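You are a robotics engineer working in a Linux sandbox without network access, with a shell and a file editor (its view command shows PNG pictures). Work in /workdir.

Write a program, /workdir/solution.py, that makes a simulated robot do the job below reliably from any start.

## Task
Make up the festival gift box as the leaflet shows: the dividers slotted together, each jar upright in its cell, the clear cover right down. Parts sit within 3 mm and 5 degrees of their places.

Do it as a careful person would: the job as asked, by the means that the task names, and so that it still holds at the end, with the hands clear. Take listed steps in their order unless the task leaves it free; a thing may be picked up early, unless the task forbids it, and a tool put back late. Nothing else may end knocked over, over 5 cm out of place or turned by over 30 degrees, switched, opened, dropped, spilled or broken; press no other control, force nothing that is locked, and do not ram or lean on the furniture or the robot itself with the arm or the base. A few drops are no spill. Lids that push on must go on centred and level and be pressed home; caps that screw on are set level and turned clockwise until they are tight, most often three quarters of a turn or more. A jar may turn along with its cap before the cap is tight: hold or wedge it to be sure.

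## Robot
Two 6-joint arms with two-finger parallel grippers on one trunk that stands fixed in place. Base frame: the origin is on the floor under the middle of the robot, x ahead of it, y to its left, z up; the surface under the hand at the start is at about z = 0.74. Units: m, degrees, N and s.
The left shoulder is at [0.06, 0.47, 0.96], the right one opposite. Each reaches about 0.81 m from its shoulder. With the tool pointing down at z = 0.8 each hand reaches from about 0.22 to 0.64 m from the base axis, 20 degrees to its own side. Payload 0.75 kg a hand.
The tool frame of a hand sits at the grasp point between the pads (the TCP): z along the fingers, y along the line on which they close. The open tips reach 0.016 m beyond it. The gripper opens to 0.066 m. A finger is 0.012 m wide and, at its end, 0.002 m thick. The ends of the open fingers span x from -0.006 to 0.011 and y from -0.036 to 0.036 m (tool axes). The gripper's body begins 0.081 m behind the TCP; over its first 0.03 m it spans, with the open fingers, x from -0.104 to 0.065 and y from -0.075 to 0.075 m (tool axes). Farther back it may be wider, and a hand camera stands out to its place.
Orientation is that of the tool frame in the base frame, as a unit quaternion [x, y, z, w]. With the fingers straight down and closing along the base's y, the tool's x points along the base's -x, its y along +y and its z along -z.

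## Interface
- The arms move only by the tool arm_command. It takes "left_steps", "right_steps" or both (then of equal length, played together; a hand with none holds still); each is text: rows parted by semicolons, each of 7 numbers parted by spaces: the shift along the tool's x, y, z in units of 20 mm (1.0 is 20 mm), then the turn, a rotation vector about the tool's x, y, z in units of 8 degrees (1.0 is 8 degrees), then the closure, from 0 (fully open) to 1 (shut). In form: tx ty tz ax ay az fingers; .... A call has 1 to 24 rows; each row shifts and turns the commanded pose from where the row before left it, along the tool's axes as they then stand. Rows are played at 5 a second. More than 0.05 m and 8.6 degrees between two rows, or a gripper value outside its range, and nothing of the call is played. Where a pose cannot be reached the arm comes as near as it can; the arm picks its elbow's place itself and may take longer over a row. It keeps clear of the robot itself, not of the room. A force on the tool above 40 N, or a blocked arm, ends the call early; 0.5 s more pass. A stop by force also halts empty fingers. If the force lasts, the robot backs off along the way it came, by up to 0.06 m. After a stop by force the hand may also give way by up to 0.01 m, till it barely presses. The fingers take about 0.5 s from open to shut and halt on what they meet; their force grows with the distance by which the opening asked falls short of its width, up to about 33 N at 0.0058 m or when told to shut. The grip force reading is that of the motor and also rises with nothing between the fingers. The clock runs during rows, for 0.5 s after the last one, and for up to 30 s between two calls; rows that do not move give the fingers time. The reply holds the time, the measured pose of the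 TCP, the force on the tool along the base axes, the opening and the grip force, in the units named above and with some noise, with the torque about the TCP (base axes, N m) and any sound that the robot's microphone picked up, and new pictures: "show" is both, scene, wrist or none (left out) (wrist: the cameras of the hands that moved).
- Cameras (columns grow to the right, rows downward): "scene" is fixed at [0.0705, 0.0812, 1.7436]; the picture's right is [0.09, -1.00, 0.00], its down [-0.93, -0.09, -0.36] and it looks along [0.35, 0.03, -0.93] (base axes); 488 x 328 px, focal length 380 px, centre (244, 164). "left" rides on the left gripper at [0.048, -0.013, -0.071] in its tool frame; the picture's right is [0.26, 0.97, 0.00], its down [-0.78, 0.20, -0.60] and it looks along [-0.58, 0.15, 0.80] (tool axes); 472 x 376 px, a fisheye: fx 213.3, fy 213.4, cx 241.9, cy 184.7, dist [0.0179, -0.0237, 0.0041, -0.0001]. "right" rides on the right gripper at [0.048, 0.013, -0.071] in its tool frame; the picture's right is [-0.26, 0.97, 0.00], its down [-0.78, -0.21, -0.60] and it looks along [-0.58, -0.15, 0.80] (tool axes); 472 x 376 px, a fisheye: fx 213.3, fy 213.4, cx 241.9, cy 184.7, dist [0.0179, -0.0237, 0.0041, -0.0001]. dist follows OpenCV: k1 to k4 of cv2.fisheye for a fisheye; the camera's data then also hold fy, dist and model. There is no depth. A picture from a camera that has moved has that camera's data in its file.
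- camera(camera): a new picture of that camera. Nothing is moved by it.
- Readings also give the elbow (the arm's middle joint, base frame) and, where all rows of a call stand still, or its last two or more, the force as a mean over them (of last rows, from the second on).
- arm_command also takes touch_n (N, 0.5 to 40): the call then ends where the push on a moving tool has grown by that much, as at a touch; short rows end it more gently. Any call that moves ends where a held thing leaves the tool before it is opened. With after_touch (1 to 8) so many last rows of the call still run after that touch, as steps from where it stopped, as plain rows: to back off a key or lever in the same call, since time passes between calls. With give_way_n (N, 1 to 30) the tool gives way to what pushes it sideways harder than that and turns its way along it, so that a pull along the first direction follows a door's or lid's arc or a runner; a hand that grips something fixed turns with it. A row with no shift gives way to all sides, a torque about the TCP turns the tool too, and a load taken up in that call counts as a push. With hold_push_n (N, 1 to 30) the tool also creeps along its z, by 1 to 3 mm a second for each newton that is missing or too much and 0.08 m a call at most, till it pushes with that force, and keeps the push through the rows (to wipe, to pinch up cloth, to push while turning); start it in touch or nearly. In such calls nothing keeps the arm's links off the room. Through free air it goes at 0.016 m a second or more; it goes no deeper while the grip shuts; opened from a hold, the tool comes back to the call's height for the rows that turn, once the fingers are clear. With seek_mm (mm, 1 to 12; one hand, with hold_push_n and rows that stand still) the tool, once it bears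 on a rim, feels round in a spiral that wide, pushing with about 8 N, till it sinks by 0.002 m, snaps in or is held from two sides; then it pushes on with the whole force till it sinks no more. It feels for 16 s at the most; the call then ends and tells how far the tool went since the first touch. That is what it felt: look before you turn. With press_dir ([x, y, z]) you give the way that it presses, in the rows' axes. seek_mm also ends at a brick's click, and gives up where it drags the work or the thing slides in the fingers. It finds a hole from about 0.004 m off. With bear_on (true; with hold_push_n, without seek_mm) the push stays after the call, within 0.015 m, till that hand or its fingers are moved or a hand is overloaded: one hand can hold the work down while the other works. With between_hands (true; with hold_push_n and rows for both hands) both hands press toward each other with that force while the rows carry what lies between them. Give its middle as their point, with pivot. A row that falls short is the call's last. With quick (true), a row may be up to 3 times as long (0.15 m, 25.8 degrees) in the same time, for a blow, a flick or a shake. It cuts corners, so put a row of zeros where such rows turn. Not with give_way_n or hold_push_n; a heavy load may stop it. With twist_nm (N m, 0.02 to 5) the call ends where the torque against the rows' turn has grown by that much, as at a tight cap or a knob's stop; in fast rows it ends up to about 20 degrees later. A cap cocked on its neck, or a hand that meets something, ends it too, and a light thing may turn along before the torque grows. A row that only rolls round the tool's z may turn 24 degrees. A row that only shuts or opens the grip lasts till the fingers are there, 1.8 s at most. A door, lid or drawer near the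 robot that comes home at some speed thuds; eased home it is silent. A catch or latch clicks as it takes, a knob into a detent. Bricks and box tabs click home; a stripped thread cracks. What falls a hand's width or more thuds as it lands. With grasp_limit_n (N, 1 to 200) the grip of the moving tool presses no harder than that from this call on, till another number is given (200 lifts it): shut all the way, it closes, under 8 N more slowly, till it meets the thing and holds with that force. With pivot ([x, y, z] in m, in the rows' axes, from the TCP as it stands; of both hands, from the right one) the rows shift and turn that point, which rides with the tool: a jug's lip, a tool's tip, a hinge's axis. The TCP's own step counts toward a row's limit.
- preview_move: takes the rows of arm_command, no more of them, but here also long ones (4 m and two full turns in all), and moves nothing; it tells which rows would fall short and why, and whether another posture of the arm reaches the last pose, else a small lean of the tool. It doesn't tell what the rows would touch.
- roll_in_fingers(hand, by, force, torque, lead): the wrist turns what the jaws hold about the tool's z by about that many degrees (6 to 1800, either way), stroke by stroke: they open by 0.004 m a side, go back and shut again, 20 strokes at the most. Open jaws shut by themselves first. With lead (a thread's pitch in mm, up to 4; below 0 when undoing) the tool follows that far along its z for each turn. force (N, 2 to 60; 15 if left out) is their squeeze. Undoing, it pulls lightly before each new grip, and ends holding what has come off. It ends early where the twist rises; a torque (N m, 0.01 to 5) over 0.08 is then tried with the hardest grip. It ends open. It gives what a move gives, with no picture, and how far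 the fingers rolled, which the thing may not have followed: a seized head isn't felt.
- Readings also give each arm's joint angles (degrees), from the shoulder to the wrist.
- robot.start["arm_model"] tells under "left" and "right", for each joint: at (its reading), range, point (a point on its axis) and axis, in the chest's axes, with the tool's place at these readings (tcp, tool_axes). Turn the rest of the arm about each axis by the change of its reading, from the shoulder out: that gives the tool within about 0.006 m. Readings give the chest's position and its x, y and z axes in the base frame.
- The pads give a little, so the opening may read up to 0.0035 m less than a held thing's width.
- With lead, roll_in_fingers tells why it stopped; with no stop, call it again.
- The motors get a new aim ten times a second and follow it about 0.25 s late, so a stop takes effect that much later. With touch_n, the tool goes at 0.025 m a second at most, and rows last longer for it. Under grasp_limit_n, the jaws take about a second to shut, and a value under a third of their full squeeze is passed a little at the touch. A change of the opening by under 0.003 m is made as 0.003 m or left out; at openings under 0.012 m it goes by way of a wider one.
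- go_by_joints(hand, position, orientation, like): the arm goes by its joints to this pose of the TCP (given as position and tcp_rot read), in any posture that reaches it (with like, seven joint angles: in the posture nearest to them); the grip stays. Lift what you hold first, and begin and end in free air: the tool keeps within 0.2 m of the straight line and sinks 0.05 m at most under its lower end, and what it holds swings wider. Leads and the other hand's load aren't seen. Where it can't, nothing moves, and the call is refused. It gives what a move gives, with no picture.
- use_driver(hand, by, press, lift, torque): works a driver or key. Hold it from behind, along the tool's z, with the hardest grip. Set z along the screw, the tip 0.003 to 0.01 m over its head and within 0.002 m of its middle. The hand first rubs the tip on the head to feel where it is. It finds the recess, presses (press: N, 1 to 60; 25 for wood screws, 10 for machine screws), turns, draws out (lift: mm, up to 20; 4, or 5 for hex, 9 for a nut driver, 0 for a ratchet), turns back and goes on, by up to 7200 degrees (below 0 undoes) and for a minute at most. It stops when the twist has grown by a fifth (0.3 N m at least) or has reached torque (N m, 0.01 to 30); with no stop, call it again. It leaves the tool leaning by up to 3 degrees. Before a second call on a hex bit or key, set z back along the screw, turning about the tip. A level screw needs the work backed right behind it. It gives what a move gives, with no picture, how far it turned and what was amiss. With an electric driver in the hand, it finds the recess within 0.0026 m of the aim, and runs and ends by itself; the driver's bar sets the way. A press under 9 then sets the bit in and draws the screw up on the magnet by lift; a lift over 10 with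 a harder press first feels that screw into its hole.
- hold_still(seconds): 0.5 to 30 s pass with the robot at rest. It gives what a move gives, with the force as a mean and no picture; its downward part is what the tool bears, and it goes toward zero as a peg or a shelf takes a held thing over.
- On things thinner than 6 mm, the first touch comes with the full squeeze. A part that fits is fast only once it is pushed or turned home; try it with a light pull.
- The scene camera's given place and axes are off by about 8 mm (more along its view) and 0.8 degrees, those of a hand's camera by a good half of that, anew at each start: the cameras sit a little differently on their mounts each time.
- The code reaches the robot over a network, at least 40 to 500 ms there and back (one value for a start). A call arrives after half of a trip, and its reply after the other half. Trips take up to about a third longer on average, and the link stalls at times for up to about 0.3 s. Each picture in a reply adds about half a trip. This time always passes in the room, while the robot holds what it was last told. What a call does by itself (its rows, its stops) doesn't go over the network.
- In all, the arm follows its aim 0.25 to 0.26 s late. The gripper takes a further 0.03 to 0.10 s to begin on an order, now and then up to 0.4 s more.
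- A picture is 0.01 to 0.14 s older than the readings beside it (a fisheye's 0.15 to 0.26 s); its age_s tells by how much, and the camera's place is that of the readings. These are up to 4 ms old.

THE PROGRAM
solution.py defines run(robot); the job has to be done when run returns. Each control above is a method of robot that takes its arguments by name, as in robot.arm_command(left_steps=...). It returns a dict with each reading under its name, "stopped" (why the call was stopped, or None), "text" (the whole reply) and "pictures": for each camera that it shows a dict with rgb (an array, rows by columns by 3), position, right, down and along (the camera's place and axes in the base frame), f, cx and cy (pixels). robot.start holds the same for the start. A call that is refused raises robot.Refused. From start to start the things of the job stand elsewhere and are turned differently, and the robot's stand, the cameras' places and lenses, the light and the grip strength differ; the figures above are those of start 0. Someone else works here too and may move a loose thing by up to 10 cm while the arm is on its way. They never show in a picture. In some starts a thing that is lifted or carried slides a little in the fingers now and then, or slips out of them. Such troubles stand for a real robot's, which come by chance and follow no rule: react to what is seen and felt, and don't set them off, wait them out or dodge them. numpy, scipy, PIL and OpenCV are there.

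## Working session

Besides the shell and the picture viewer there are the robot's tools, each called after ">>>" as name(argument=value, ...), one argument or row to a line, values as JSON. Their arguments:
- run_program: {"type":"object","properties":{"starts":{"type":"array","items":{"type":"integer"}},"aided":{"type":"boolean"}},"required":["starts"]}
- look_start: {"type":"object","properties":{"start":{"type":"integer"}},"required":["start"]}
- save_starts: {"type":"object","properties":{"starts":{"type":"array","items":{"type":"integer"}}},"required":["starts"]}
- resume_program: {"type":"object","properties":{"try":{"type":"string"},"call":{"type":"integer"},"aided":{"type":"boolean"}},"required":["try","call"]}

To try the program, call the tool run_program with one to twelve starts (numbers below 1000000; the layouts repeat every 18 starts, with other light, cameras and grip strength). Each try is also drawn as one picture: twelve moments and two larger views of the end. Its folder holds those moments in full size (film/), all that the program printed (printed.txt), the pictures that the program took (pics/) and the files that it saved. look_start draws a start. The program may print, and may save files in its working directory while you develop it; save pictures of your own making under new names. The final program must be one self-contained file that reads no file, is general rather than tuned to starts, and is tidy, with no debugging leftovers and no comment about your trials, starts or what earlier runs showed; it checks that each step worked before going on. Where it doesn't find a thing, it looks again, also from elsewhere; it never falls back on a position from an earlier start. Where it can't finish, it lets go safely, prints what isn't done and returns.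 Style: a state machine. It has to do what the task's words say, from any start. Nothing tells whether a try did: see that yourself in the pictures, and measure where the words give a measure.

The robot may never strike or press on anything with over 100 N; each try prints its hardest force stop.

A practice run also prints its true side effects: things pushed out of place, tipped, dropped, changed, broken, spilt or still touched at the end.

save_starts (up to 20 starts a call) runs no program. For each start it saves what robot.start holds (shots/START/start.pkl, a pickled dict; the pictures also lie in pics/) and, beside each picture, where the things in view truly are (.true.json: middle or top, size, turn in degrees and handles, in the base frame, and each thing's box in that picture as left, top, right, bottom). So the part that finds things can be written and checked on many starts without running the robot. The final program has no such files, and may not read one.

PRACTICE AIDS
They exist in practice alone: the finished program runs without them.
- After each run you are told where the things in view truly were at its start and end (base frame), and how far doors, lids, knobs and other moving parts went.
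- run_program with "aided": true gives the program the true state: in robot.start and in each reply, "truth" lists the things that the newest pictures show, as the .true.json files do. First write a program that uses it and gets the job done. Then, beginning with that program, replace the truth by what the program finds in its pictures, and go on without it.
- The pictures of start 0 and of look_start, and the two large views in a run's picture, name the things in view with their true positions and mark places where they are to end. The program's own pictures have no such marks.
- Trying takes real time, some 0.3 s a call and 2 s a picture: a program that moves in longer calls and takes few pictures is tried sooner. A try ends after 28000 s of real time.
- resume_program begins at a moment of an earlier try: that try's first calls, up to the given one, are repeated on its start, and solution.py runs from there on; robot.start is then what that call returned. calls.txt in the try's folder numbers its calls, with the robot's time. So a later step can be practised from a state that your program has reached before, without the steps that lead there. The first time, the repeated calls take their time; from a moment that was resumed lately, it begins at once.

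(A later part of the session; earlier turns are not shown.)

```bash
cd /workdir && ls && wc -l src/* && cat src/60_job.py
```

```text
a1.py
base0.py
build.py
c1.py
chk.py
crop.py
d1.py
d2.py
d3.py
d4.sh
dbg.py
dv.py
e1.py
f1.py
fd.py
fd2.py
final.py
final_034.py
fj.py
fj2.py
fj3.pkl
fj3.py
fj4.py
fl.py
g1.pkl
g1.py
g2.pkl
g2.py
g3.py
g4.py
k1.py
k2.py
k3.py
k4.py
kin.py
leaf.py
lg.py
lib.py
lint.py
log.txt
m1.py
mont.py
only_div.py
ov.py
pics
pv.py
runs
sheet.py
shots
skip.py
sl.py
so.py
solution.py
src
src_034
src_before_fallen
start0
t1.py
t2.py
t3.py
t4.py
t5.py
test_cdrop.py
test_ddrop.py
test_ddrop2.py
test_drop.py
test_putback.py
test_swing.py
v
vis0.py
w1.py
w2.py
w3.py
z1.py
    83 src/10_geometry.py
   309 src/20_view.py
    35 src/25_plan.py
   233 src/30_things.py
   137 src/35_stray.py
   255 src/40_arm.py
   112 src/50_scene.py
  1033 src/60_job.py
  2197 total


# ---------------------------------------------------------------- the job

TRAVEL_Z = TABLE_Z + 135 * MM
PITCH = 2 * GROOVE_AT
DEPTH = RIM - FLOOR
WALL_MIDDLE = (WALL_IN + WALL_OUT) / 2
PAD = np.array([3.0, 0.0, 0.0]) * MM
CELLS = ([("pink", (0, 0))] + [("orange", cell) for cell in ((0, -1), (1, 0), (-1, 0), (0, 1))]
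         + [("blue", cell) for cell in ((1, -1), (-1, -1), (1, 1), (-1, 1))])
DIVIDER_GRIP = np.array([-PITCH, 0, HEIGHT]) * MM
DIVIDER_SLIP = spread(1.5, 0.3, 2, 0.5, 1.5, 0.3, about=DIVIDER_GRIP)
WEAVE = ((0.5, -1.5), (-1.5, 1.5), (-3.5, -1.5), (-5.5, 1), (-7, 0))  # mm over the rim, mm aside
BOW = UP * BOW_TOP * MM
WORK_AREA = np.array([(0.33, -0.36, 0.7), (0.58, 0.42, 0.9)])  # what the hands look at
FREE_ROOM = np.array([(0.12, -0.56, 0.7), (0.67, 0.58, 1.2)])  # where they have room
SWEEP = [np.array([0.44, y, TABLE_Z]) for y in (0.33, 0.08, -0.1, -0.28)]
# Points of the hand, 56 mm open, in the tool's frame: the fingers' edges and the gripper's body.
HAND = np.array([(3 + x * (9 - 0.27 * z), y * side, z) for z in (16, 5, -10, -25, -45) for x in (-1, 1)
                 for y in (28, 36 - 0.4 * z) for side in (-1, 1)]
                + list(itertools.product(np.linspace(-104, 65, 7), np.linspace(-75, 75, 7), (-81, -111)))) * MM


def apart(a, b):
    """The level distance (mm) between two poses."""
    return np.linalg.norm(a[:2, 3] - b[:2, 3]) / MM


def rectangle(place, half):
    """Points round a level rectangle."""
    t = np.linspace(-1, 1, 25)
    edges = np.vstack([np.c_[t, t * 0 + s] for s in (-1, 1)] + [np.c_[t * 0 + s, t] for s in (-1, 1)])
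    return apply(place, np.c_[edges * half * MM, np.zeros(len(edges))])


def gap(place, points):
    """How far (mm) the points stay from the plinth of a box in that place."""
    return np.abs(apply(inv(place), points)[:, :2]).max(1).min() / MM - PLINTH


def by_cost(options):
    return sorted(options, key=lambda option: option[0])


def beneath(t):
    """The point of the table under a pose."""
    return np.r_[t[:2, 3], TABLE_Z]


def between(a, b, share):
    return flat(*(a[:3, 3] + share * (b[:3, 3] - a[:3, 3])), yaw_of(a) + share * wrap(yaw_of(b) - yaw_of(a)))


def grasp(point, heading, lean, depth):
    """The tool's pose with the fingertips that many mm under a point, and the pads astride it."""
    rotation = hand_down(heading, lean)
    tips = rotation @ (PAD + [0, 0, 16 * MM])
    return pose(point - tips + rotation[:, 2] * depth * MM / np.cos(lean), rotation)


def divider_seat(number):
    """Where a divider belongs in the box: 0 and 1 with their slots up, 2 and 3 across them."""
    return flat(0, 0, 0, number // 2 * 90 * DEG) @ pose(np.array([0, GROOVE_AT * (1 - number % 2 * 2), FLOOR]) * MM)


def lid_seat(number):
    """Where a jar's lid belongs in the box, turned to a diagonal, where the fingers have room."""
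    return flat(*np.r_[np.array(CELLS[number][1]) * PITCH, FLOOR + JAR_HEIGHT] * MM, 45 * DEG)


COVER_SEAT = pose(UP * PLINTH_TOP * MM)


def rack_place(number):
    return flat(RACK[number] * MM, 0, BOARD_TOP * MM, 90 * DEG)


def by_corners(near, far):
    """A divider's pose in its seat's frame from its lower corners: near (along, aside, up), far (aside, up); mm."""
    rotation = rot(UP * (far[0] - near[1]) / LENGTH) @ rot([0, (near[2] - far[1]) / LENGTH, 0])
    return pose((np.array(near) - [LENGTH / 2, 0, 0]) * MM, rotation) @ pose((LENGTH / 2 * MM, 0, 0))


def swung(angle):
    """How a divider moves when its far end swings down about the fingers."""
    return pose(DIVIDER_GRIP, rot([0, angle, 0])) @ pose(-DIVIDER_GRIP)


def shifts(t, points):
    """How far (mm) the pose shifts these points (mm)."""
    return apply(t, np.array(points) * MM) / MM - points


DIVIDER_CORNERS = [(-LENGTH / 2, 0, 0), (LENGTH / 2, 0, 0)]
JAR_ENDS = [(0, 0, 0), (0, 0, -JAR_HEIGHT)]
COVER_CORNERS = [(x, y, 0) for x in (-COVER_HALF, COVER_HALF) for y in (-COVER_HALF, COVER_HALF)]


class Load:
    """A part for a hand: its model, its seat in the box, the covariance of its slips and the state that seats it.

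    `held` is its pose in the tool's frame; a `watcher` is the other hand, looking on; `lift` is how much higher
    than an empty hand it travels."""

    def __init__(self, arm, model, seat, slip, state, number=None, watcher=None, lift=0):
        self.arm, self.model, self.seat, self.slip, self.state = arm, model, seat, slip, state
        self.number, self.watcher, self.lift = number, watcher, lift
        self.held = self.width = self.rack = None
        self.origin = self.taken = None  # its pose and the tool's when it was gripped
        self.setbacks = 0
        self.swing = 0.0  # the angle by which it hangs down from the fingers
        self.tried = []  # where it was to be set down


class Bench:
    """What is known of the things on the table, and the skills for looking at them and handling them."""

    def __init__(self, robot):
        self.arms = self.left, self.right = Arm(robot, "left"), Arm(robot, "right")
        self.start = robot.start
        self.scene = Scene(self.arms, ["box", "board"])
        self.racked = dict.fromkeys(range(4))  # place in the rack: slots up?
        self.seated = []  # the dividers that are right down
        self.unchecked = None  # the divider or cover that was let go at the box and is not yet seen to be down
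        self.jars = []  # (paint, top of the lid) of the jars outside the box
        self.shunned = []  # where a jar did not come to hand
        self.filled = {}  # cell: top of the lid in the box
        self.centrings = [0] * len(CELLS)
        self.inspected = self.disturbed = self.covered = False
        self.box = self.tray = self.cover = self.load = self.fallen = None
        self.mishap = SWEEP[0]  # where the last setback was
        self.busy = self.left  # the arm that last went for a thing
        self.pulls = self.rescues = 0
        self.random = np.random.RandomState(0)  # Varies the grasp from one attempt to the next.
        self.models = {}

    def progress(self):
        return len(self.seated) + len(self.filled) + self.covered

    def off_centre(self, number):
        return np.linalg.norm((self.filled[number] - lid_seat(number)[:3, 3])[:2]) / MM

    def astray(self):
        """A cell whose jar is worth setting nearer to the middle; the jar just set is held to a finer limit."""
        for k in self.filled:
            limit = 2 + 0.2 * self.centrings[k] if k == list(self.filled)[-1] and not self.inspected else 2.7
            if self.off_centre(k) > limit and self.centrings[k] < 5:
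                return k
        return None

    def lost(self):
        """The paints of which a jar is neither in its cell nor known to stand outside the box."""
        wanted = [CELLS[k][0] for k in range(len(CELLS)) if k not in self.filled]
        return [paint for paint in PAINTS if wanted.count(paint) > [jar[0] for jar in self.jars].count(paint)]

    def undone(self):
        missing = [f"divider {k + 1} is not seated" for k in range(4) if k not in self.seated]
        for k, (paint, cell) in enumerate(CELLS):
            if k not in self.filled or self.off_centre(k) > 3:
                missing.append(f"the {paint} jar is not in its place in cell {cell}")
        return missing + ([] if self.covered else ["the cover is not right down"])

    # ---- moving about

    def route(self, arm, target):
        """Up, across and down to the target."""
        here, load = arm.tool(), self.load
        height = TRAVEL_Z + (load.lift * MM if load and load.arm is arm else 0)
        return [arm.within_reach(raised(t, (height - t[2, 3]) / MM)) for t in (here, target)
                if t[2, 3] < height - 8 * MM and apart(here, target) > 15] + [target]

    def travel(self, arm, target, within=None):
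        stops = self.route(arm, target)
        arm.reach(*stops, within=within) if within else arm.move(*stops)

    def clearance(self, points):
        """How far (mm) the points stay from the table and from what is known to stand on it."""
        things = [(self.box, WALL_OUT, 0, RIM), (self.scene.where("board"), BOARD_HALF, 0, RAIL_TOP)]
        things += [(pose(top), 0, JAR_RADIUS, FLOOR + JAR_HEIGHT) for _, top in self.standing()]
        things += [] if self.cover is None else [(self.cover, COVER_HALF, 0, BOARD_TOP + COVER_TOP)]
        heights = (points[:, 2] - TABLE_Z) / MM
        beside = np.linalg.norm((points[:, None] - self.tray)[..., :2], axis=-1).min(1) / MM - 5
        room = np.minimum(heights - TRAY_FLOOR, np.maximum(beside, heights - TRAY_RIM))
        for place, half, radius, top in things:
            beyond = np.abs(apply(inv(place), points)[:, :2]) / MM - half
            beside = np.linalg.norm(np.maximum(beyond, 0), axis=1) + np.minimum(beyond.max(1), 0) - radius
            room = np.minimum(room, np.maximum(beside, heights - top))
        return room.min()

    def best_way(self, options):
        """Among (cost, arm, target) a cheap one that leaves the hand room and to which the arm has a way."""
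        options = [(cost, arm, target) for cost, arm, target in options if arm.stretch(raised(target, 50)) < REACH
                   and np.array_equal(apply(target, HAND), np.clip(apply(target, HAND), *FREE_ROOM))]
        options = [(cost + (4 * max(0, 6 - self.clearance(apply(target, HAND))) + 8 * self.random.rand()) * DEG,
                    arm, target) for cost, arm, target in by_cost(options)[:1200]]
        for _, arm, target in by_cost(options)[:80]:
            if arm.has_way(self.route(arm, target)):
                return arm, target
        raise Trouble("no hand has a way there")

    def other(self, arm):
        return self.left if arm is self.right else self.right

    def make_room(self, arm, place, room=330):
        """Parks the other hand if it is within that many mm of the place."""
        if apart(self.other(arm).tool(), place) < room:
            self.park(self.other(arm))

    def park(self, arm):
        position = np.array([0.27, 0.75 * arm.shoulder[1], 0.98])
        target = pose(position, hand_down(arm.azimuth(position)))
        if arm.miss(target) > 40:
            arm.opening = OPEN
            self.travel(arm, target)

    @staticmethod
    def vantage(arm, point, distance, turn, least, ahead=14):
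        """The tool's pose that has the point that many mm from the camera and degrees ahead of the fingers."""
        for lean in np.arange(least * DEG, MOST_LEAN + 10 * DEG, 2 * DEG):
            rotation = hand_down(arm.azimuth(point) + turn * DEG, lean)
            ray = rotation @ [-np.sin(ahead * DEG), 0, np.cos(ahead * DEG)]
            target = pose(point - ray * distance * MM - rotation @ arm.mount[:3, 3], rotation)
            target[2, 3] = max(target[2, 3], TRAVEL_Z - 5 * MM)
            if arm.stretch(target) < REACH:
                break
        return arm.within_reach(target)

    def look(self, arm, point, distance, turn=0, lean=6):
        """A picture of the point from that many mm away, with the hand turned and leant by that many degrees."""
        target = self.vantage(arm, np.clip(point, *WORK_AREA), distance, turn, lean)
        self.make_room(arm, target)
        self.travel(arm, target)
        return arm.view()

    def post(self, arm):
        """Puts the idle hand where it sees the box from the side."""
        target = self.vantage(arm, raised(self.box, 25)[:3, 3], 330, 10 * np.sign(arm.shoulder[1]), 32, 22)
        if arm.miss(target) > 25:
            arm.opening = OPEN
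            self.travel(arm, target)

    def nearer(self, point):
        return min(self.arms, key=lambda arm: np.linalg.norm(point - arm.shoulder))

    @staticmethod
    def lean_for(arm, places, point, height):
        """The lean with which a hand, headed along their x, reaches that point of these places and that much higher."""
        return max(3 * DEG, *(arm.lean_for(apply(t, point) + UP * height * MM, yaw_of(t)) for t in places))

    def divider_hand(self, source, seat):
        """The lean and the arm that suit carrying a divider between these places, and the places as it faces them."""
        options = []
        for arm in self.arms:
            places = [arm.facing(source), arm.facing(seat)]
            options.append((self.lean_for(arm, places, DIVIDER_GRIP, 50), arm, places))
        return by_cost(options)[0]

    # ---- seeing

    def model(self, blocks):
        key = repr(blocks)
        if key not in self.models:
            self.models[key] = Solid(blocks)
        return self.models[key]

    def contents(self):
        """Blocks without paint for what stands in the box."""
        blocks = []
        for number in self.seated:
            ends = np.array([(-LENGTH, -THICKNESS, 0), (LENGTH, THICKNESS, 2 * HEIGHT)]) / 2
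            blocks.append((*(apply(divider_seat(number), ends * MM) / MM).round(2), ""))
        for number in self.filled:
            top = lid_seat(number)[:3, 3] / MM
            blocks += [(top - [a, b, JAR_HEIGHT], top + [a, b, 1], "") for a, b in ((23, 10), (10, 23), (19, 19))]
        return blocks

    def box_solid(self):
        return self.model(box_blocks() + self.contents())

    def see_box(self, view):
        lids = [(CELLS[number][0], point) for number, point in self.filled.items()]
        place = self.scene.sight(view, "box", Packed(self.box_solid(), lids), search_box, 0.25)
        if place is not None:
            self.box = place = camera_of(view) @ place
        return place

    def see_board(self, view):
        place = self.scene.sight(view, "board", self.model(board_blocks(self.racked)), search_board, 0.3)
        return None if place is None else camera_of(view) @ place

    @staticmethod
    def fit(view, model, guesses, covariance, least):
        """The best fit of a thing that is about at one of the guesses (in the camera's frame), or None."""
        fits = [best_fit(view, model, t, covariance, reaches_for(view, t, covariance, 60), 4) for t in guesses]
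        note("sees", view, fits)
        fits = [fit for fit in fits if fit.share > least and fit.support > 12]
        return max(fits, key=lambda fit: fit.support - fit.surprise, default=None)

    def see(self, view, model, guesses, covariance, least):
< truncated lines 385-818 >
... 5 - shifts(swung(angle), DIVIDER_CORNERS[1])) * MM) @ inv(load.held)
                   for angle in np.linspace(load.swing, 0, 5)]
        load.state = self.carry_divider
        self.travel(arm, raised(targets[0], 25), 1.5)
        arm.move(*targets, step=8, free=False)
        arm.grip(8)
        arm.reach(load.taken, within=1.3, step=8, free=False)
        arm.grip(0)
        load.held = inv(load.taken) @ load.origin
        if not self.holding():
            raise Trouble("the grip missed")
        self.scene.loosen("board", 3)
        arm.rise(22, free=False)
        return self.carry_divider

    def seat_divider(self):
        """Dips one lower corner into its groove, then the other, and lowers the divider."""
        self.hover(by_corners((0, 0, DEPTH + 35), (0, DEPTH + 35)), 5)
        self.hover(by_corners((0.7, 0, DEPTH + 8), (0, DEPTH + 14)), 1.5)
        self.dip(far=False)
        self.dip(far=True)
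        for height in (HEIGHT / 2 + 3, HEIGHT / 2 - 6, 0.5):
            along, aside, _ = self.offset()[:3, 3] / MM
            along, aside = along - np.clip(along + 0.5, -0.4, 1.5), aside - np.clip(aside / 2, -0.5, 0.5)
            highest = shifts(self.nudge(pose(np.array([along, aside, height]) * MM)), DIVIDER_CORNERS)[:, 2].max()
            if highest > DEPTH - 1:
                raise Trouble("the divider rests on the rim")
            if highest > height + 6:
                break  # It binds in the hand; between open fingers it slides down its grooves.
        self.unchecked = self.load
        self.release(14)
        return self.check_divider

    def check_divider(self):
        """Takes the divider up again unless it is seen to be right down."""
        load = self.unchecked
        self.post(load.watcher)
        for turn in (None, 0, 25, -25):
            view = load.watcher.view() if turn is None else self.look(load.watcher, self.box[:3, 3], 230, turn, 30)
            offset = self.see_divider(view, load)
            note("placed", None if offset is None else shifts(offset, DIVIDER_CORNERS).ravel())
            if offset is not None and shifts(offset, DIVIDER_CORNERS)[:, 2].max() < 4:
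                self.seated.append(load.number)
                self.unchecked = None
                return self.next_part
            if offset is not None and turn is not None:
                break
        else:
            self.unchecked, self.mishap = None, beneath(self.box)
            return self.find_divider
        self.post(load.watcher)
        load, place, hold = self.divider_load(self.box @ load.seat @ offset)
        in_box = inv(self.box) @ place
        self.pick(load, place, hold, lambda view, _: None if self.see_box(view) is None else self.box @ in_box,
                  20, 200, (1, 4.5))
        raise Trouble("the divider was not right down")

    def fetch_jar(self):
        """Takes the nearest jar of the paint that the next cell wants."""
        number = next(k for k in range(len(CELLS)) if k not in self.filled)
        paint = CELLS[number][0]
        seat = self.box @ lid_seat(number)
        point = min((jar[1] for jar in self.jars if jar[0] == paint), key=lambda point: apart(pose(point), seat))
        self.shunned = [point]
        self.pick_jar(*self.jar_load(number, point, lambda arm, _: arm.azimuth(point) + np.arange(-90, 91, 10) * DEG))
        self.shunned = []
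        self.forget_jar(point)
        self.load.arm.rise(15, free=False)
        return self.seat_jar

    def seat_jar(self):
        """Brings the jar over its cell and a little way in."""
        self.hover(pose(UP * (JAR_HEIGHT + 14) * MM), 5)
        self.hover(pose(UP * (DEPTH + 6) * MM), 1.0)
        if self.nudge(pose(UP * (DEPTH - 12) * MM))[2, 3] > (DEPTH - 5) * MM:
            raise Trouble("the jar does not enter its cell")
        return self.set_jar_down

    def set_jar_down(self):
        """Stands the jar in the middle of its cell, and measures where it is once the fingers are off."""
        load = self.load
        for _ in range(5):
            load.arm.reach(self.goal(pose(UP * 3 * MM)), within=0.9, step=8)
            off = shifts(self.nudge(pose(-UP * 0.7 * MM)), JAR_ENDS)
            if off[0, 2] < 1.3 and np.linalg.norm(off[:, :2], axis=1).max() < 1.4:
                break
        point = (load.seat @ self.offset())[:3, 3]
        lids = self.see_packed(self.release(60).view(), [load.number])
        self.filled[load.number] = lids.get(load.number, point)
        self.inspected = False
        note("placed", (self.filled[load.number] - load.seat[:3, 3]) / MM, load.number in lids)
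        return self.next_part

    def centre_jar(self):
        """Takes up a jar that stands off its cell's middle."""
        number = self.astray()
        self.centrings[number] += 1
        point = apply(self.box, self.filled[number])
        self.pick_jar(*self.jar_load(number, point, lambda _, seat: [yaw_of(seat)]))
        del self.filled[number]
        self.load.arm.rise(3, free=False)
        self.watch()
        return self.set_jar_down

    def inspect(self):
        """Measures all the jars in the box from several sides."""
        seen = {k: [] for k in self.filled}
        point = raised(self.box, JAR_HEIGHT)[:3, 3]
        for count, turn in enumerate((30, -30, 0, 60, -60)):
            if count < 2 or not all(seen.values()):
                for k, lid in self.see_packed(self.look(self.nearer(point), point, 200, turn), seen).items():
                    seen[k].append(lid)
        self.filled = {k: np.mean(lids, 0) for k, lids in seen.items() if lids}
        note("inspect", np.array([(self.filled[k] - lid_seat(k)[:3, 3])[:2] / MM for k in self.filled]).round(1).ravel())
        if len(self.filled) < len(seen):
            raise Trouble("a jar does not stand in its cell")
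        self.inspected, self.disturbed = True, False
        return self.next_part

    def find_jar(self):
        """Searches for the jars that are lost; nothing more goes into the box until all are accounted for."""
        middle = beneath(pose(self.tray.mean(0)))
        for turn in (0, 40):
            self.see_all(self.look(self.nearer(middle), middle, 280, turn))
            if not self.lost():
                return self.next_part
        for point in [self.mishap, beneath(self.box), middle] + SWEEP:
            self.fallen = self.spot(point, lambda: [StrayJar(paint, self.known()) for paint in self.lost()])
            if self.fallen or not self.lost():
                return self.fetch_fallen if self.fallen else self.next_part
        raise Missing(f"cannot find one of the {self.lost()[0]} jars")

    def fetch_fallen(self):
        """Grips a jar that stands or lies anyhow across its upper end, so that the wrist can turn its lid upwards."""
        (finder, place), self.shunned = self.fallen, []
        top, axis = apply(place, UP * JAR_HEIGHT / 2 * MM), place[:3, 2]
        note("fallen at", place[:3, 3] / MM, axis)
        if axis[2] > np.cos(12 * DEG) and top[2] < TABLE_Z + (JAR_HEIGHT + 10) * MM and not self.in_box(top):
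            self.jars.append((finder.paint, top))
            return self.next_part
        end, options = UP * (16 if axis[2] > -0.25 else -13) * MM, []
        for arm, turn, slant in itertools.product(self.arms, np.arange(0, 360, 10) * DEG, np.arange(-10, 176, 5) * DEG):
            target = place @ pose(end, hand_down(turn, slant)) @ pose(-PAD - UP * 8 * MM)
            lean = np.arccos(-target[2, 2])
            if lean < 36 * DEG:
                options.append((max(0, slant - 40 * DEG) + 0.4 * lean + 0.5 * abs(target[2, 1]), arm, target))
        arm, target = self.best_way(options)

        def see(view, place):
            self.see_box(view)
            finder.add(view, camera_of(view))
            _, rating, found = finder.refine(place, spread(5, 5, 5, 0, 0, 0))
            note("refined", rating, found[:3, 3] / MM)
            return pose(found[:3, 3], place[:3, :3]) if rating > 0.2 else None

        self.pick(Load(arm, None, None, None, self.stand_jar), place, inv(place) @ target, see, 56, 30, (40, 50))
        arm.rise(40, free=False)
        return self.stand_jar

    def stand_jar(self):
        """Sets the jar that had fallen down in a free place near the tray's middle, as upright as the wrist allows."""
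        load, options = self.load, []
        arm, slant = load.arm, np.arctan2(-load.held[0, 2], -load.held[2, 2])
        rims = np.vstack([CIRCLE * JAR_RADIUS + UP * side * JAR_HEIGHT / 2 for side in (1, -1)]) * MM
        for x in np.arange(self.tray[:, 0].min() + 30 * MM, self.tray[:, 0].max(), 15 * MM):
            for y in np.arange(-0.48, 0.5, 15 * MM):
                spot = flat(x, y, TABLE_Z + (TRAY_FLOOR + 1) * MM)
                if (self.clearance(apply(spot, (CIRCLE * JAR_RADIUS + UP * 10) * MM)) < 10
                        or any(apart(spot, tried) < 45 for tried in load.tried)):
                    continue
                for turn, most in itertools.product((-70, -45, 0, 45, 70), (35, 48)):
                    target = pose(rotation=hand_down(arm.azimuth((x, y)) + turn * DEG, min(slant, most * DEG)))
                    jar = apply(target @ load.held, rims)
                    target[:3, 3] = spot[:3, 3] - np.r_[jar[:, :2].mean(0), jar[:, 2].min()]
                    cost = max(0, slant - most * DEG) + apart(spot, pose(self.tray.mean(0))) * MM
                    options.append((cost, arm, target))
        _, target = self.best_way(options)
        note("stand", xyy(target), slant / DEG, np.arccos(-target[2, 2]) / DEG)
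        load.tried.append(target @ load.held)
        self.make_room(arm, target)
        self.travel(arm, raised(target, 20), 2)
        arm.reach(target, within=1.5, step=8, free=False)
        self.release(58)
        self.mishap = beneath(target)
        return self.find_jar

    def fetch_cover(self):
        """Takes the cover by its bow."""
        self.search("the cover", lambda: self.cover is not None, self.scene.where("board")[:3, 3])
        turn = flat(0, 0, 0, 45 * DEG)
        arm = self.nearer(self.cover[:3, 3])
        places = [arm.facing(t @ turn, 90 * DEG) for t in (self.cover, self.box @ COVER_SEAT)]
        lean = self.lean_for(arm, places, BOW, 70)
        place, seat = (t @ inv(turn) for t in places)
        self.cover = None

        def see(view, place):
            return self.see(view, Cover(), [place], spread(6, 6, 4, 2, 2, 3), 0.45)

        load = Load(arm, Cover(), inv(self.box) @ seat, spread(2, 2, 3, 2, 2, 2), self.seat_cover, lift=25)
        self.pick(load, place, grasp(BOW, 45 * DEG, lean + 3 * DEG, 19), see, OPEN, 200, (33, 45))
        arm.rise(40, free=False)
        return self.seat_cover

    def seat_cover(self):
        """Lowers the cover over the walls in stages, measuring after each."""
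        self.hover(pose(UP * (JAR_HEIGHT + 25) * MM), 5)
        self.hover(pose(UP * (RIM + 4) * MM), 0.9)
        for height in (RIM - 12, 8, -1.5):
            for _ in range(3):
                if shifts(self.nudge(pose(UP * height * MM)), COVER_CORNERS)[:, 2].max() < max(height + 4, 2):
                    break
            else:
                raise Trouble("the cover does not go down")
        self.unchecked = self.load
        self.release(OPEN)
        return self.check_cover

    def check_cover(self):
        """Has the cover fetched again unless it is seen to be right down."""
        load, cover = self.unchecked, None
        for turn in (None, 35, -35):
            view = load.arm.view() if turn is None else self.look(load.arm, apply(self.box, BOW / 2), 250, turn)
            if self.see_box(view) is None:
                continue
            guesses = [raised(self.box @ load.seat, height) for height in (0, RIM / 2, RIM)]
            cover = self.see(view, load.model, guesses, spread(3, 3, 4, 3, 3, 2), 0.45)
            if cover is not None:
                off = shifts(inv(self.box @ load.seat) @ cover, COVER_CORNERS)
                note("placed", off.ravel())
                if off[:, 2].mean() < 2.5 and off[:, 2].max() < 4:
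                    self.covered, self.unchecked = True, None
                    return self.next_part
        self.cover, self.unchecked = cover, None
        raise Trouble("the cover is not seen to be right down")

    def finish(self):
        """Takes both hands clear."""
        for arm in self.arms:
            self.park(arm)

    def put_back(self):
        """Sets the load down where it was taken from."""
        load = self.load
        target = load.origin @ inv(load.held)
        self.make_room(load.arm, target)
        self.travel(load.arm, raised(target, 25), 1.5)
        load.arm.reach(raised(target, 1), within=1.0, step=8, free=False)
        self.release(min(load.width + 15, OPEN))
        if load.rack is not None:
            self.racked[load.rack] = None
        self.mishap = beneath(load.origin)
        self.see_all(self.look(load.arm, self.mishap, 260))
        return self.pull_box

    def recover(self):
        """After a setback: goes on with the load if the hand still has it, else lets go and looks about."""
        load, self.disturbed = self.load, True
        if self.holding():
            load.arm.rise(max(10, (TRAVEL_Z - load.arm.tool()[2, 3]) / MM), free=False)
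            load.setbacks += 1
            load.arm.unwind()
            return load.state if load.setbacks < 4 else self.put_back
        self.load, arm = None, self.busy
        self.mishap = beneath(arm.tool())
        if len(self.seated) == 4:
            self.jars = []  # Any of them may have been moved.
        self.let_go(arm)
        self.see_all(self.look(arm, self.mishap, 260))
        if load is not None:
            note("DROPPED")
            for turn in (40, -40):
                self.see_all(self.look(load.arm, self.mishap, 260, turn))
            if load.watcher:
                self.unchecked = load if self.in_box(self.mishap) else None
                return self.check_divider if self.unchecked else self.find_divider
        return self.survey if self.tray is None else self.pull_box

    def give_up(self):
        """Sets down what is held and lets go."""
        if self.holding():
            self.put_back()
        self.let_go(self.busy)
        return self.finish


def run(robot):
    job = Job(robot)
    state, setbacks = job.survey, collections.Counter()  # counted apart for each number of parts that are in place
    while state:
        note("state", state.__name__)
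        try:
            state = state()
        except (Trouble, robot.Refused, ValueError) as trouble:
            print("Setback:", trouble)
            note("TROUBLE", str(trouble))
            setbacks[job.progress()] += getattr(trouble, "weight", 1)
            count = setbacks[job.progress()]
            state = job.recover if count < 10 else job.give_up if count < 16 else None
    print("Not done: " + "; ".join(job.undone()) if job.undone() else "The gift box is made up.")
```

```bash
cd /workdir && sed -n 280,520p src/60_job.py
```

```text
    def see_box(self, view):
        lids = [(CELLS[number][0], point) for number, point in self.filled.items()]
        place = self.scene.sight(view, "box", Packed(self.box_solid(), lids), search_box, 0.25)
        if place is not None:
            self.box = place = camera_of(view) @ place
        return place

    def see_board(self, view):
        place = self.scene.sight(view, "board", self.model(board_blocks(self.racked)), search_board, 0.3)
        return None if place is None else camera_of(view) @ place

    @staticmethod
    def fit(view, model, guesses, covariance, least):
        """The best fit of a thing that is about at one of the guesses (in the camera's frame), or None."""
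        fits = [best_fit(view, model, t, covariance, reaches_for(view, t, covariance, 60), 4) for t in guesses]
        note("sees", view, fits)
        fits = [fit for fit in fits if fit.share > least and fit.support > 12]
        return max(fits, key=lambda fit: fit.support - fit.surprise, default=None)

    def see(self, view, model, guesses, covariance, least):
        """The same with poses in the base frame."""
        fit = self.fit(view, model, [inv(camera_of(view)) @ guess for guess in guesses], covariance, least)
        return None if fit is None else camera_of(view) @ fit.pose

    def see_divider(self, view, load):
        """The offset from its seat of a divider in the box, which is right down or caught on the slots or the rim."""
        if self.see_box(view) is None:
            return None
        heights = ((0, 0), (HEIGHT / 2, HEIGHT / 2), (5, DEPTH), (DEPTH, 5), (DEPTH, DEPTH))
        guesses = [self.box @ load.seat @ by_corners((0, 0, near), (0, far)) for near, far in heights]
        model = Screened(load.model, self.box_solid(), inv(camera_of(view)) @ self.box)
        place = self.see(view, model, guesses, spread(1, 0.35, 3, 0.4, 2, 0.25), 0.27)
        return None if place is None else inv(self.box @ load.seat) @ place

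    def see_cover(self, view):
        guesses = [search_cover(view, camera_of(view), height) for height in (BOARD_TOP, RIM + 10)]
        cover = self.see(view, Cover(), [t for t in guesses if t is not None], spread(8, 8, 8, 3, 3, 4), 0.45)
        self.cover = self.cover if cover is None else cover

    def see_packed(self, view, numbers):
        """Where the lids of the jars in these cells are in the box; those that are not seen are left out."""
        box, lids = self.see_box(view), {}
        for k in numbers if box is not None else ():
            lid = self.see(view, Lid(CELLS[k][0]), [box @ lid_seat(k)], spread(2, 2, 0.5, 0.5, 0.5, 0.1), 0.3)
            if lid is not None:
                lids[k] = (inv(box) @ lid)[:3, 3]
        return lids

    def standing(self):
        """Paint and top of each jar that is known to stand, outside the box or in it."""
        return self.jars + [(CELLS[k][0], apply(self.box, point)) for k, point in self.filled.items()]

    def known(self):
        """The solids that are known to be on the table, with their poses."""
        things = [(box_blocks(), self.box), (board_blocks(self.racked), self.scene.where("board"))]
        things += [(divider_blocks(k < 2), self.box @ divider_seat(k)) for k in self.seated]
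        things += [(jar_blocks(paint), pose(top)) for paint, top in self.standing()]
        things += [] if self.cover is None else [(cover_blocks(), self.cover)]
        return [(self.model(blocks), place) for blocks, place in things]

    def in_box(self, point):
        return self.box is not None and gap(self.box, point[None]) < 0

    def see_jars(self, view):
        for paint, point in search_lids(view, camera_of(view), TRAY_FLOOR + JAR_HEIGHT):
            if not self.in_box(point) and all(np.linalg.norm(point - spot) > 30 * MM for spot in self.shunned):
                lid = self.see(view, Lid(paint), [pose(point)], spread(4, 4, 3, 1, 1, 0.1), 0.3)
                if lid is not None:
                    self.forget_jar(lid[:3, 3])
                    self.jars.append((paint, lid[:3, 3]))

    def forget_jar(self, point):
        self.jars = [jar for jar in self.jars if np.linalg.norm(jar[1] - point) > 35 * MM]

    def see_all(self, view):
        self.see_box(view)
        self.see_board(view)
        self.see_jars(view)
        self.see_cover(view)

    def search(self, what, found, near=None):
        """Looks from one place after another until found() holds."""
        for turn in (0, 35, -35):
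            for point in ([] if near is None else [near]) + SWEEP:
                if found():
                    return
                self.see_all(self.look(self.nearer(point), point, 280, turn))
        if not found():
            raise Missing(f"cannot find {what}")

    def spot(self, point, finders):
        """Looks at the point from three sides, then at what shows of a fallen thing; returns its finder and pose."""
        views = []
        for least in (0.6, 0.8):
            for turn, lean in ((45, 25), (-45, 25), (0, 6)):
                views.append(self.look(self.nearer(point), point, 250, turn, lean))
                self.see_all(views[-1])
                if not finders():
                    return None
            rating, place, finder = max(((*each.search(views), each) for each in finders()), key=lambda find: find[0])
            if rating < least * finder.SURE:
                return None
            if rating > finder.SURE and apart(place, pose(point)) < 90:
                break
            point = beneath(place)
        self.rescues += 1
        if self.rescues > 25:
            raise Missing("things keep falling")
        return finder, place

    # ---- planning

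    def strain(self, box):
        """The largest lean that the hands need for a box in that place."""
        board = self.scene.where("board")
        leans = [self.divider_hand(board @ rack_place(k), box @ divider_seat(k))[0] for k in range(4)]
        cover = self.right.facing(box @ flat(0, 0, 0, 45 * DEG), 90 * DEG)
        corner = self.left.facing(box @ lid_seat(5), 90 * DEG)
        leans += [0.7 * self.lean_for(self.right, [cover], BOW, 50), self.lean_for(self.left, [corner], 0 * UP, 60)]
        return max(leans)

    def work_place(self, box):
        """A free place on the table in which both hands reach the box well."""
        fixed = np.vstack([self.tray, rectangle(self.scene.where("board"), BOARD_HALF)])
        things = np.vstack([fixed] + [rectangle(pose(point), np.full(2, JAR_RADIUS)) for _, point in self.jars]
                           + ([] if self.cover is None else [rectangle(self.cover, COVER_HALF)]))
        places = []
        for yaw in np.arange(-12, 31, 6) * DEG:
            nearest = fixed[:, 0].min() + PLINTH * MM * (abs(np.cos(yaw)) + abs(np.sin(yaw)))
            for x in nearest + np.array([0, 15, 30, 60]) * MM:
                places += [flat(x, y, TABLE_Z, yaw) for y in np.arange(-0.1, 0.25, 0.008)]
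        places = [place for place in places if gap(place, things) > 12]
        places.sort(key=lambda t: self.strain(t) + (0.3 * apart(t, box) - 2 * min(gap(t, things), 30)) * MM)
        for place in places:
            if all(gap(between(box, place, share), things) > min(5, gap(box, things)) for share in (0.25, 0.5, 0.75)):
                return place
        return box

    def divider_load(self, source):
        """The next divider as a load, its place as the hand faces it, and the hand's pose on it."""
        number = len(self.seated)
        lean, arm, (place, seat) = self.divider_hand(source, self.box @ divider_seat(number))
        note("divider", arm.side, lean / DEG)
        load = Load(arm, self.model(divider_blocks(number < 2)), inv(self.box) @ seat, DIVIDER_SLIP,
                    self.carry_divider, number, watcher=self.other(arm), lift=60)
        return load, place, grasp(DIVIDER_GRIP, 0, lean + 5 * DEG, 15)

    def jar_load(self, number, point, turns):
        """The jar for that cell as a load, its place as the hand faces it, and the hand's pose on it."""
        others = np.array([top for _, top in self.standing()] + [(9, 9, 9)])
        others = others[np.linalg.norm(others - point, axis=1) > JAR_RADIUS * MM]
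        options = []
        for arm in self.arms:
            seat = arm.facing(self.box @ lid_seat(number), 90 * DEG)
            for yaw in turns(arm, seat):
                place = flat(*point, yaw)
                fingers = apply(place, np.array([(0, 36, 0), (0, -36, 0)]) * MM)
                room = np.linalg.norm((others[:, None] - fingers)[..., :2], axis=-1).min() / MM - JAR_RADIUS
                lean = self.lean_for(arm, [place, seat], 0 * UP, 60)
                cost = lean + 0.05 * abs(wrap(yaw - yaw_of(seat))) + max(0, 14 - room) * 3 * DEG
                options.append((cost, lean, arm, place, seat))
        _, lean, arm, place, seat = by_cost(options)[0]
        load = Load(arm, Lid(CELLS[number][0]), inv(self.box) @ seat, spread(2, 0.6, 2, 0.6, 2, 0.1), self.seat_jar,
                    number)
        return load, place, grasp(0 * UP, 0, lean, 18)

    # ---- handling

    def pick(self, load, place, hold, see, opening, force, widths):
        """Comes down on a thing in steps, with see(view, place) telling anew where it is, and grips it."""
        arm = self.busy = load.arm
        self.make_room(arm, place)
        self.make_room(arm, self.box, 120 if load.watcher else 330)
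        arm.opening, closing = opening, (place @ hold)[:3, 1]
        for height, within in ((70, 5), (28, 3), (0, 1.3)):
            above = pose(unit(UP - closing * closing[2]) * height * MM)
            target = above @ place @ hold
            self.travel(arm, target, within) if height == 70 else arm.reach(target, within=within, step=12 + height)
            place = see(arm.view(), place)
            if place is None or arm.miss(above @ place @ hold) > 4 + height / 2:
                raise Trouble("a thing is not where it was")
        arm.grip(0, grasp_limit_n=force)
        note("grip", arm.width)
        if not widths[0] < arm.width < widths[1]:
            raise Trouble("the grip missed")
        load.width, load.held = arm.width, inv(arm.tool()) @ place
        load.held[1, 3] -= apply(load.held, hold[:3, 3])[1]
        load.origin, load.taken, self.load = arm.tool() @ load.held, arm.tool(), load

    def goal(self, offset):
        """The tool's pose that brings the load to that offset from its seat."""
        return self.box @ self.load.seat @ offset @ inv(self.load.held)

    def offset(self):
        return inv(self.box @ self.load.seat) @ self.load.arm.tool() @ self.load.held

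    def watch(self):
        """Looks at the box and the load; returns the load's offset from its seat."""
        load = self.load
        views = [arm.view() for arm in (load.watcher, load.arm) if arm]
        boxes = [self.see_box(view) for view in views]
        if any(box is None for box in boxes):
            raise Trouble("the box is not where it was")
        tool, covariance = load.arm.tool(views[-1].q), load.slip
        for view, box in zip(views, boxes):
            box = inv(camera_of(view)) @ box
            to_camera = box @ inv(self.box) @ tool
            model = Screened(load.model, self.box_solid(), box) if load.watcher else load.model
            fit = self.fit(view, model, [to_camera @ load.held], covariance, 0.4)
            if fit is None and view is views[0]:
                covariance = 9 * covariance
                fit = self.fit(view, model, [to_camera @ load.held], covariance, 0.27)
            if fit is not None:
                load.held = inv(to_camera) @ fit.pose
                covariance = np.linalg.inv(np.linalg.inv(covariance) + fit.info)
            elif view is views[0]:
                note("UNSEEN")
                break
        note("offset", to_six(self.offset()) / np.repeat([MM, DEG], 3), to_six(load.held)[:3] / MM)
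        return self.offset()

    def hover(self, offset, within):
        """Brings the load to that offset from its seat, in free air."""
        arm = self.load.arm
        for _ in range(5):
            self.travel(arm, self.goal(offset), within)
            if self.load.watcher:
                self.post(self.load.watcher)
            self.watch()
            if arm.miss(self.goal(offset)) < 1.5 * within + 0.5:
                return
        raise Trouble("the part does not come to its place")

    def nudge(self, *offsets, step=5):
        """A slow move in which the load may touch; returns where it has got to."""
        self.load.arm.move(*map(self.goal, offsets), step=step, free=False)
        self.scene.loosen("box", 1)
        return self.watch()

    def release(self, opening):
```

```bash
cd /workdir && sed -n 520,722p src/60_job.py
```

```text
    def release(self, opening):
        arm = self.load.arm
        arm.grip(opening)
        self.load = None
        self.scene.loosen("box", 1.5)
        arm.rise(45)
        arm.opening = OPEN
        return arm

    def pick_jar(self, load, place, hold):
        def see(view, place):
            if self.in_box(place[:3, 3]):
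                self.see_box(view)
            lids = search_lids(view, camera_of(view), TRAY_FLOOR + JAR_HEIGHT)
            guesses = [place] + [pose(point) for paint, point in lids
                                 if paint == load.model.paint and apart(pose(point), place) < 25]
            lid = self.see(view, load.model, guesses, spread(5, 5, 3, 0.7, 0.7, 0.1), 0.3)
            return None if lid is None else flat(*lid[:3, 3], yaw_of(place))

        self.pick(load, place, hold, see, 62, 22, (40, 47))

    def dip(self, far):
        """Brings the near or the far lower corner of the divider into its groove; the far one weaves its way down."""
        def tilted(up, aside):
            if far:
                return by_corners((-1.3 + lead[0], 0, DEPTH - 7), (aside + lead[1], DEPTH + up))
            return by_corners((0.7 + lead[0], lead[1], DEPTH + up), (lead[1], DEPTH + 10 + up))

        side, lead = 1, np.zeros(2)  # mm by which the aim works against the corner's drift, along and aside
        for attempt in range(6):
            if not far or attempt % 2 == 0:
                self.load.arm.reach(self.goal(tilted(3, 0)), within=0.8, step=6, free=not far)
            way = WEAVE if far else [(-5.5, 0)]
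            offset = self.nudge(*(tilted(up, side * aside) for up, aside in way), step=2 if far else 5)
            along, aside, height = shifts(offset, DIVIDER_CORNERS)[int(far)]
            note("dip", int(far), along, aside, height)
            if height < DEPTH - 3 and along < 2.3:
                return
            if far and along >= 2.3:
                raise Trouble("the divider has slid out of its groove")
            side, drift = np.sign(aside), np.array([max(0, along + (0.8 if far else -0.7)), aside])
            lead = np.clip(lead - 0.5 * drift + [0, self.random.uniform(-0.5, 0.5)], -1.5, 1.5)
        raise Trouble("the divider does not enter its groove")

    def holding(self):
        load = self.load
        return load is not None and load.arm.width > 1 and abs(load.arm.width - load.width) < 1 + 0.1 * load.width

    @staticmethod
    def let_go(arm):
        arm.grip(max(arm.opening, min(arm.width + 12, OPEN)))
        arm.rise(max(5, (TRAVEL_Z - arm.tool()[2, 3]) / MM), free=False)
        arm.opening = OPEN
        arm.unwind()


class Job(Bench):
    """The state machine: each state is a method that returns the next one, or raises Trouble.

    survey -> pull_box -> next_part, which goes by the leaflet's order and to which each of these returns:
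        fetch_divider (or find_divider) -> carry_divider (and regrip_divider) -> seat_divider -> check_divider
        fetch_jar -> seat_jar -> set_jar_down, and centre_jar -> set_jar_down
        find_jar -> fetch_fallen -> stand_jar -> find_jar
        inspect
        fetch_cover -> seat_cover -> check_cover
    It ends with finish. Trouble leads to recover (and put_back), too much of it to give_up.
    """

    def survey(self):
        """Finds the box, the board and the jars; the views from several sides calibrate both arms."""
        for arm in self.arms:
            view = arm.view(self.start)
            self.scene.measure_fingers(view)
            self.see_all(view)
        self.search("the box and the board", lambda: len(self.scene.found) == 2)
        for arm, turns in ((self.right, (-30, 25)), (self.left, (40, -40))):
            if arm is self.right:
                self.see_all(self.look(arm, apply(self.scene.where("board"), [0.04, 0, 0.04]), 280, -15))
            elif self.jars:
                self.see_all(self.look(arm, np.mean([point for _, point in self.jars], 0), 260))
            for turn in turns:
                self.see_all(self.look(arm, self.scene.where("box")[:3, 3], 250, turn))
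        self.search("the jars", lambda: len(self.jars) >= 8)
        (x, y), size, angle = cv2.minAreaRect(np.float32([point[:2] / MM for _, point in self.jars]))
        self.tray = rectangle(flat(x * MM, y * MM, 0, angle * DEG), np.array(size) / 2 + TRAY_MARGIN)
        return self.pull_box

    def pull_box(self):
        """Draws the box by a wall to where the hands reach it well."""
        box = self.scene.where("box")
        goal = self.work_place(box)
        note("goal", xyy(goal), self.strain(goal) / DEG, self.strain(box) / DEG)
        options = []
        for side, step, arm in itertools.product(range(4), (0, -1, 1), self.arms):
            turn = flat(0, 0, 0, side * 90 * DEG)
            if tuple(apply(turn, [-1, step, 0])[:2].round()) not in [CELLS[k][1] for k in self.filled]:
                wall = turn @ flat(-WALL_MIDDLE * MM, step * PITCH * MM, RIM * MM, 90 * DEG)
                wall = inv(box) @ arm.facing(box @ wall)
                lean = self.lean_for(arm, [box @ wall, goal @ wall], 0 * UP, 50)
                options.append((lean + (abs(step) + (side > 0)) * 20 * DEG, lean, arm, wall))
        if self.strain(box) < self.strain(goal) + 5 * DEG or self.pulls >= 5 or not options:
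            return self.next_part
        self.pulls += 1
        _, lean, arm, wall = by_cost(options)[0]
        hold = grasp(wall[:3, 3], yaw_of(wall), lean, 15)
        self.pick(Load(arm, None, None, None, None), box, hold, lambda view, _: self.see_box(view), 30, 25, (5, 11))
        held, self.load = self.load.held, None
        arm.move(raised(goal @ inv(held), 1), step=10, free=False)
        arm.grip(30)
        self.scene.put("box", arm.tool() @ held, 10)
        arm.rise(40)
        arm.opening = OPEN
        if self.see_box(self.look(arm, self.scene.where("box")[:3, 3], 220)) is None:
            raise Trouble("the box is not where it was drawn")
        return self.pull_box

    def next_part(self):
        """Chooses what comes next."""
        self.box = self.scene.where("box")
        if len(self.seated) < 4:
            return self.check_divider if self.unchecked else self.fetch_divider
        if self.unchecked or self.covered:
            return self.finish if self.covered else self.check_cover
        if self.filled and self.disturbed and not self.lost():
            return self.inspect
        if self.astray() is not None:
            return self.centre_jar
        if len(self.filled) < len(CELLS):
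            return self.find_jar if self.lost() else self.fetch_jar
        return self.fetch_cover if self.inspected else self.inspect

    def fetch_divider(self):
        """Takes a divider from the rack; on the way down its top edge tells whether its slots are up."""
        slots_up = len(self.seated) < 2
        rack = next((k for k, kind in self.racked.items() if kind in (None, slots_up)), None)
        if rack is None:
            return self.find_divider
        self.racked[rack] = self.racked.pop(rack)  # If this one fails, the others come first.
        board = self.scene.where("board")
        load, place, hold = self.divider_load(board @ rack_place(rack))
        on_board, load.rack = inv(board) @ place, rack

        def see(view, _):
            board = self.see_board(view)
            if board is not None and self.racked[rack] is None:
                gold, broken = top_edge(view, inv(camera_of(view)) @ board @ on_board)
                note("edge", gold, broken)
                if gold > 0.3:
                    self.racked[rack] = broken > 0.25
                else:
                    del self.racked[rack]
            return board @ on_board if board is not None and self.racked.get(rack) == slots_up else None

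        self.pick(load, place, hold, see, 20, 200, (1, 4.5))
        del self.racked[rack]
        self.scene.loosen("board", 3)
        load.arm.rise(22, free=False)
        return self.carry_divider

    def find_divider(self):
        """Searches for a divider that is out of its place, and takes it up by its top edge."""
        for point in [self.mishap, beneath(self.scene.where("board")), beneath(self.box)] + SWEEP:
            found = self.spot(point, lambda: [StrayDivider(self.known())])
            if found:
                break
        else:
            self.racked = dict.fromkeys(range(4))
            raise Missing("cannot find a divider")
        finder, middle = found
        note("fallen at", middle[:3, 3] / MM, middle[:3, 2])
        if abs(middle[2, 2]) < np.cos(40 * DEG):
            raise Missing("a divider has fallen flat")
        down = pose(-UP * HEIGHT / 2 * MM)
        along = middle[:3, 0]
        across = unit(np.cross(UP, along))
        upright = pose(middle[:3, 3], np.c_[along, across, np.cross(along, across)])
        load, place, hold = self.divider_load(upright @ down)

        def see(view, place):
            finder.add(view, camera_of(view))
            _, rating, found = finder.refine(place @ inv(down), spread(3, 2, 1.5, 0, 1, 1))
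            note("refined", rating, found[:3, 3] / MM)
            return found @ down if rating > 0.2 else None

        self.pick(load, place, hold, see, 30, 200, (1, 4.5))
        self.scene.loosen("board", 3)
        load.arm.rise(22, free=False)
        return self.carry_divider

    def carry_divider(self):
        """Brings the divider high over the box, where it hangs clear even if it has swung down in the fingers."""
        load = self.load
        target = self.goal(pose())
        target[2, 3] = TRAVEL_Z + load.lift * MM
        self.travel(load.arm, load.arm.within_reach(target))
        self.post(load.watcher)
        view = load.watcher.view()
        self.see_box(view)
        place = load.arm.tool() @ load.held
        guesses = [place @ swung(angle) @ pose(UP * up * MM) for angle in np.arange(0, 91, 10) * DEG for up in (-7, 3)]
        seen = self.see(view, load.model, guesses, spread(4, 2, 4, 1, 4, 1, about=DIVIDER_GRIP), 0.35)
        slip = pose() if seen is None else inv(place) @ seen
        load.held = load.held @ pose(shifts(slip, DIVIDER_GRIP / MM) * [MM, 0, MM])
```

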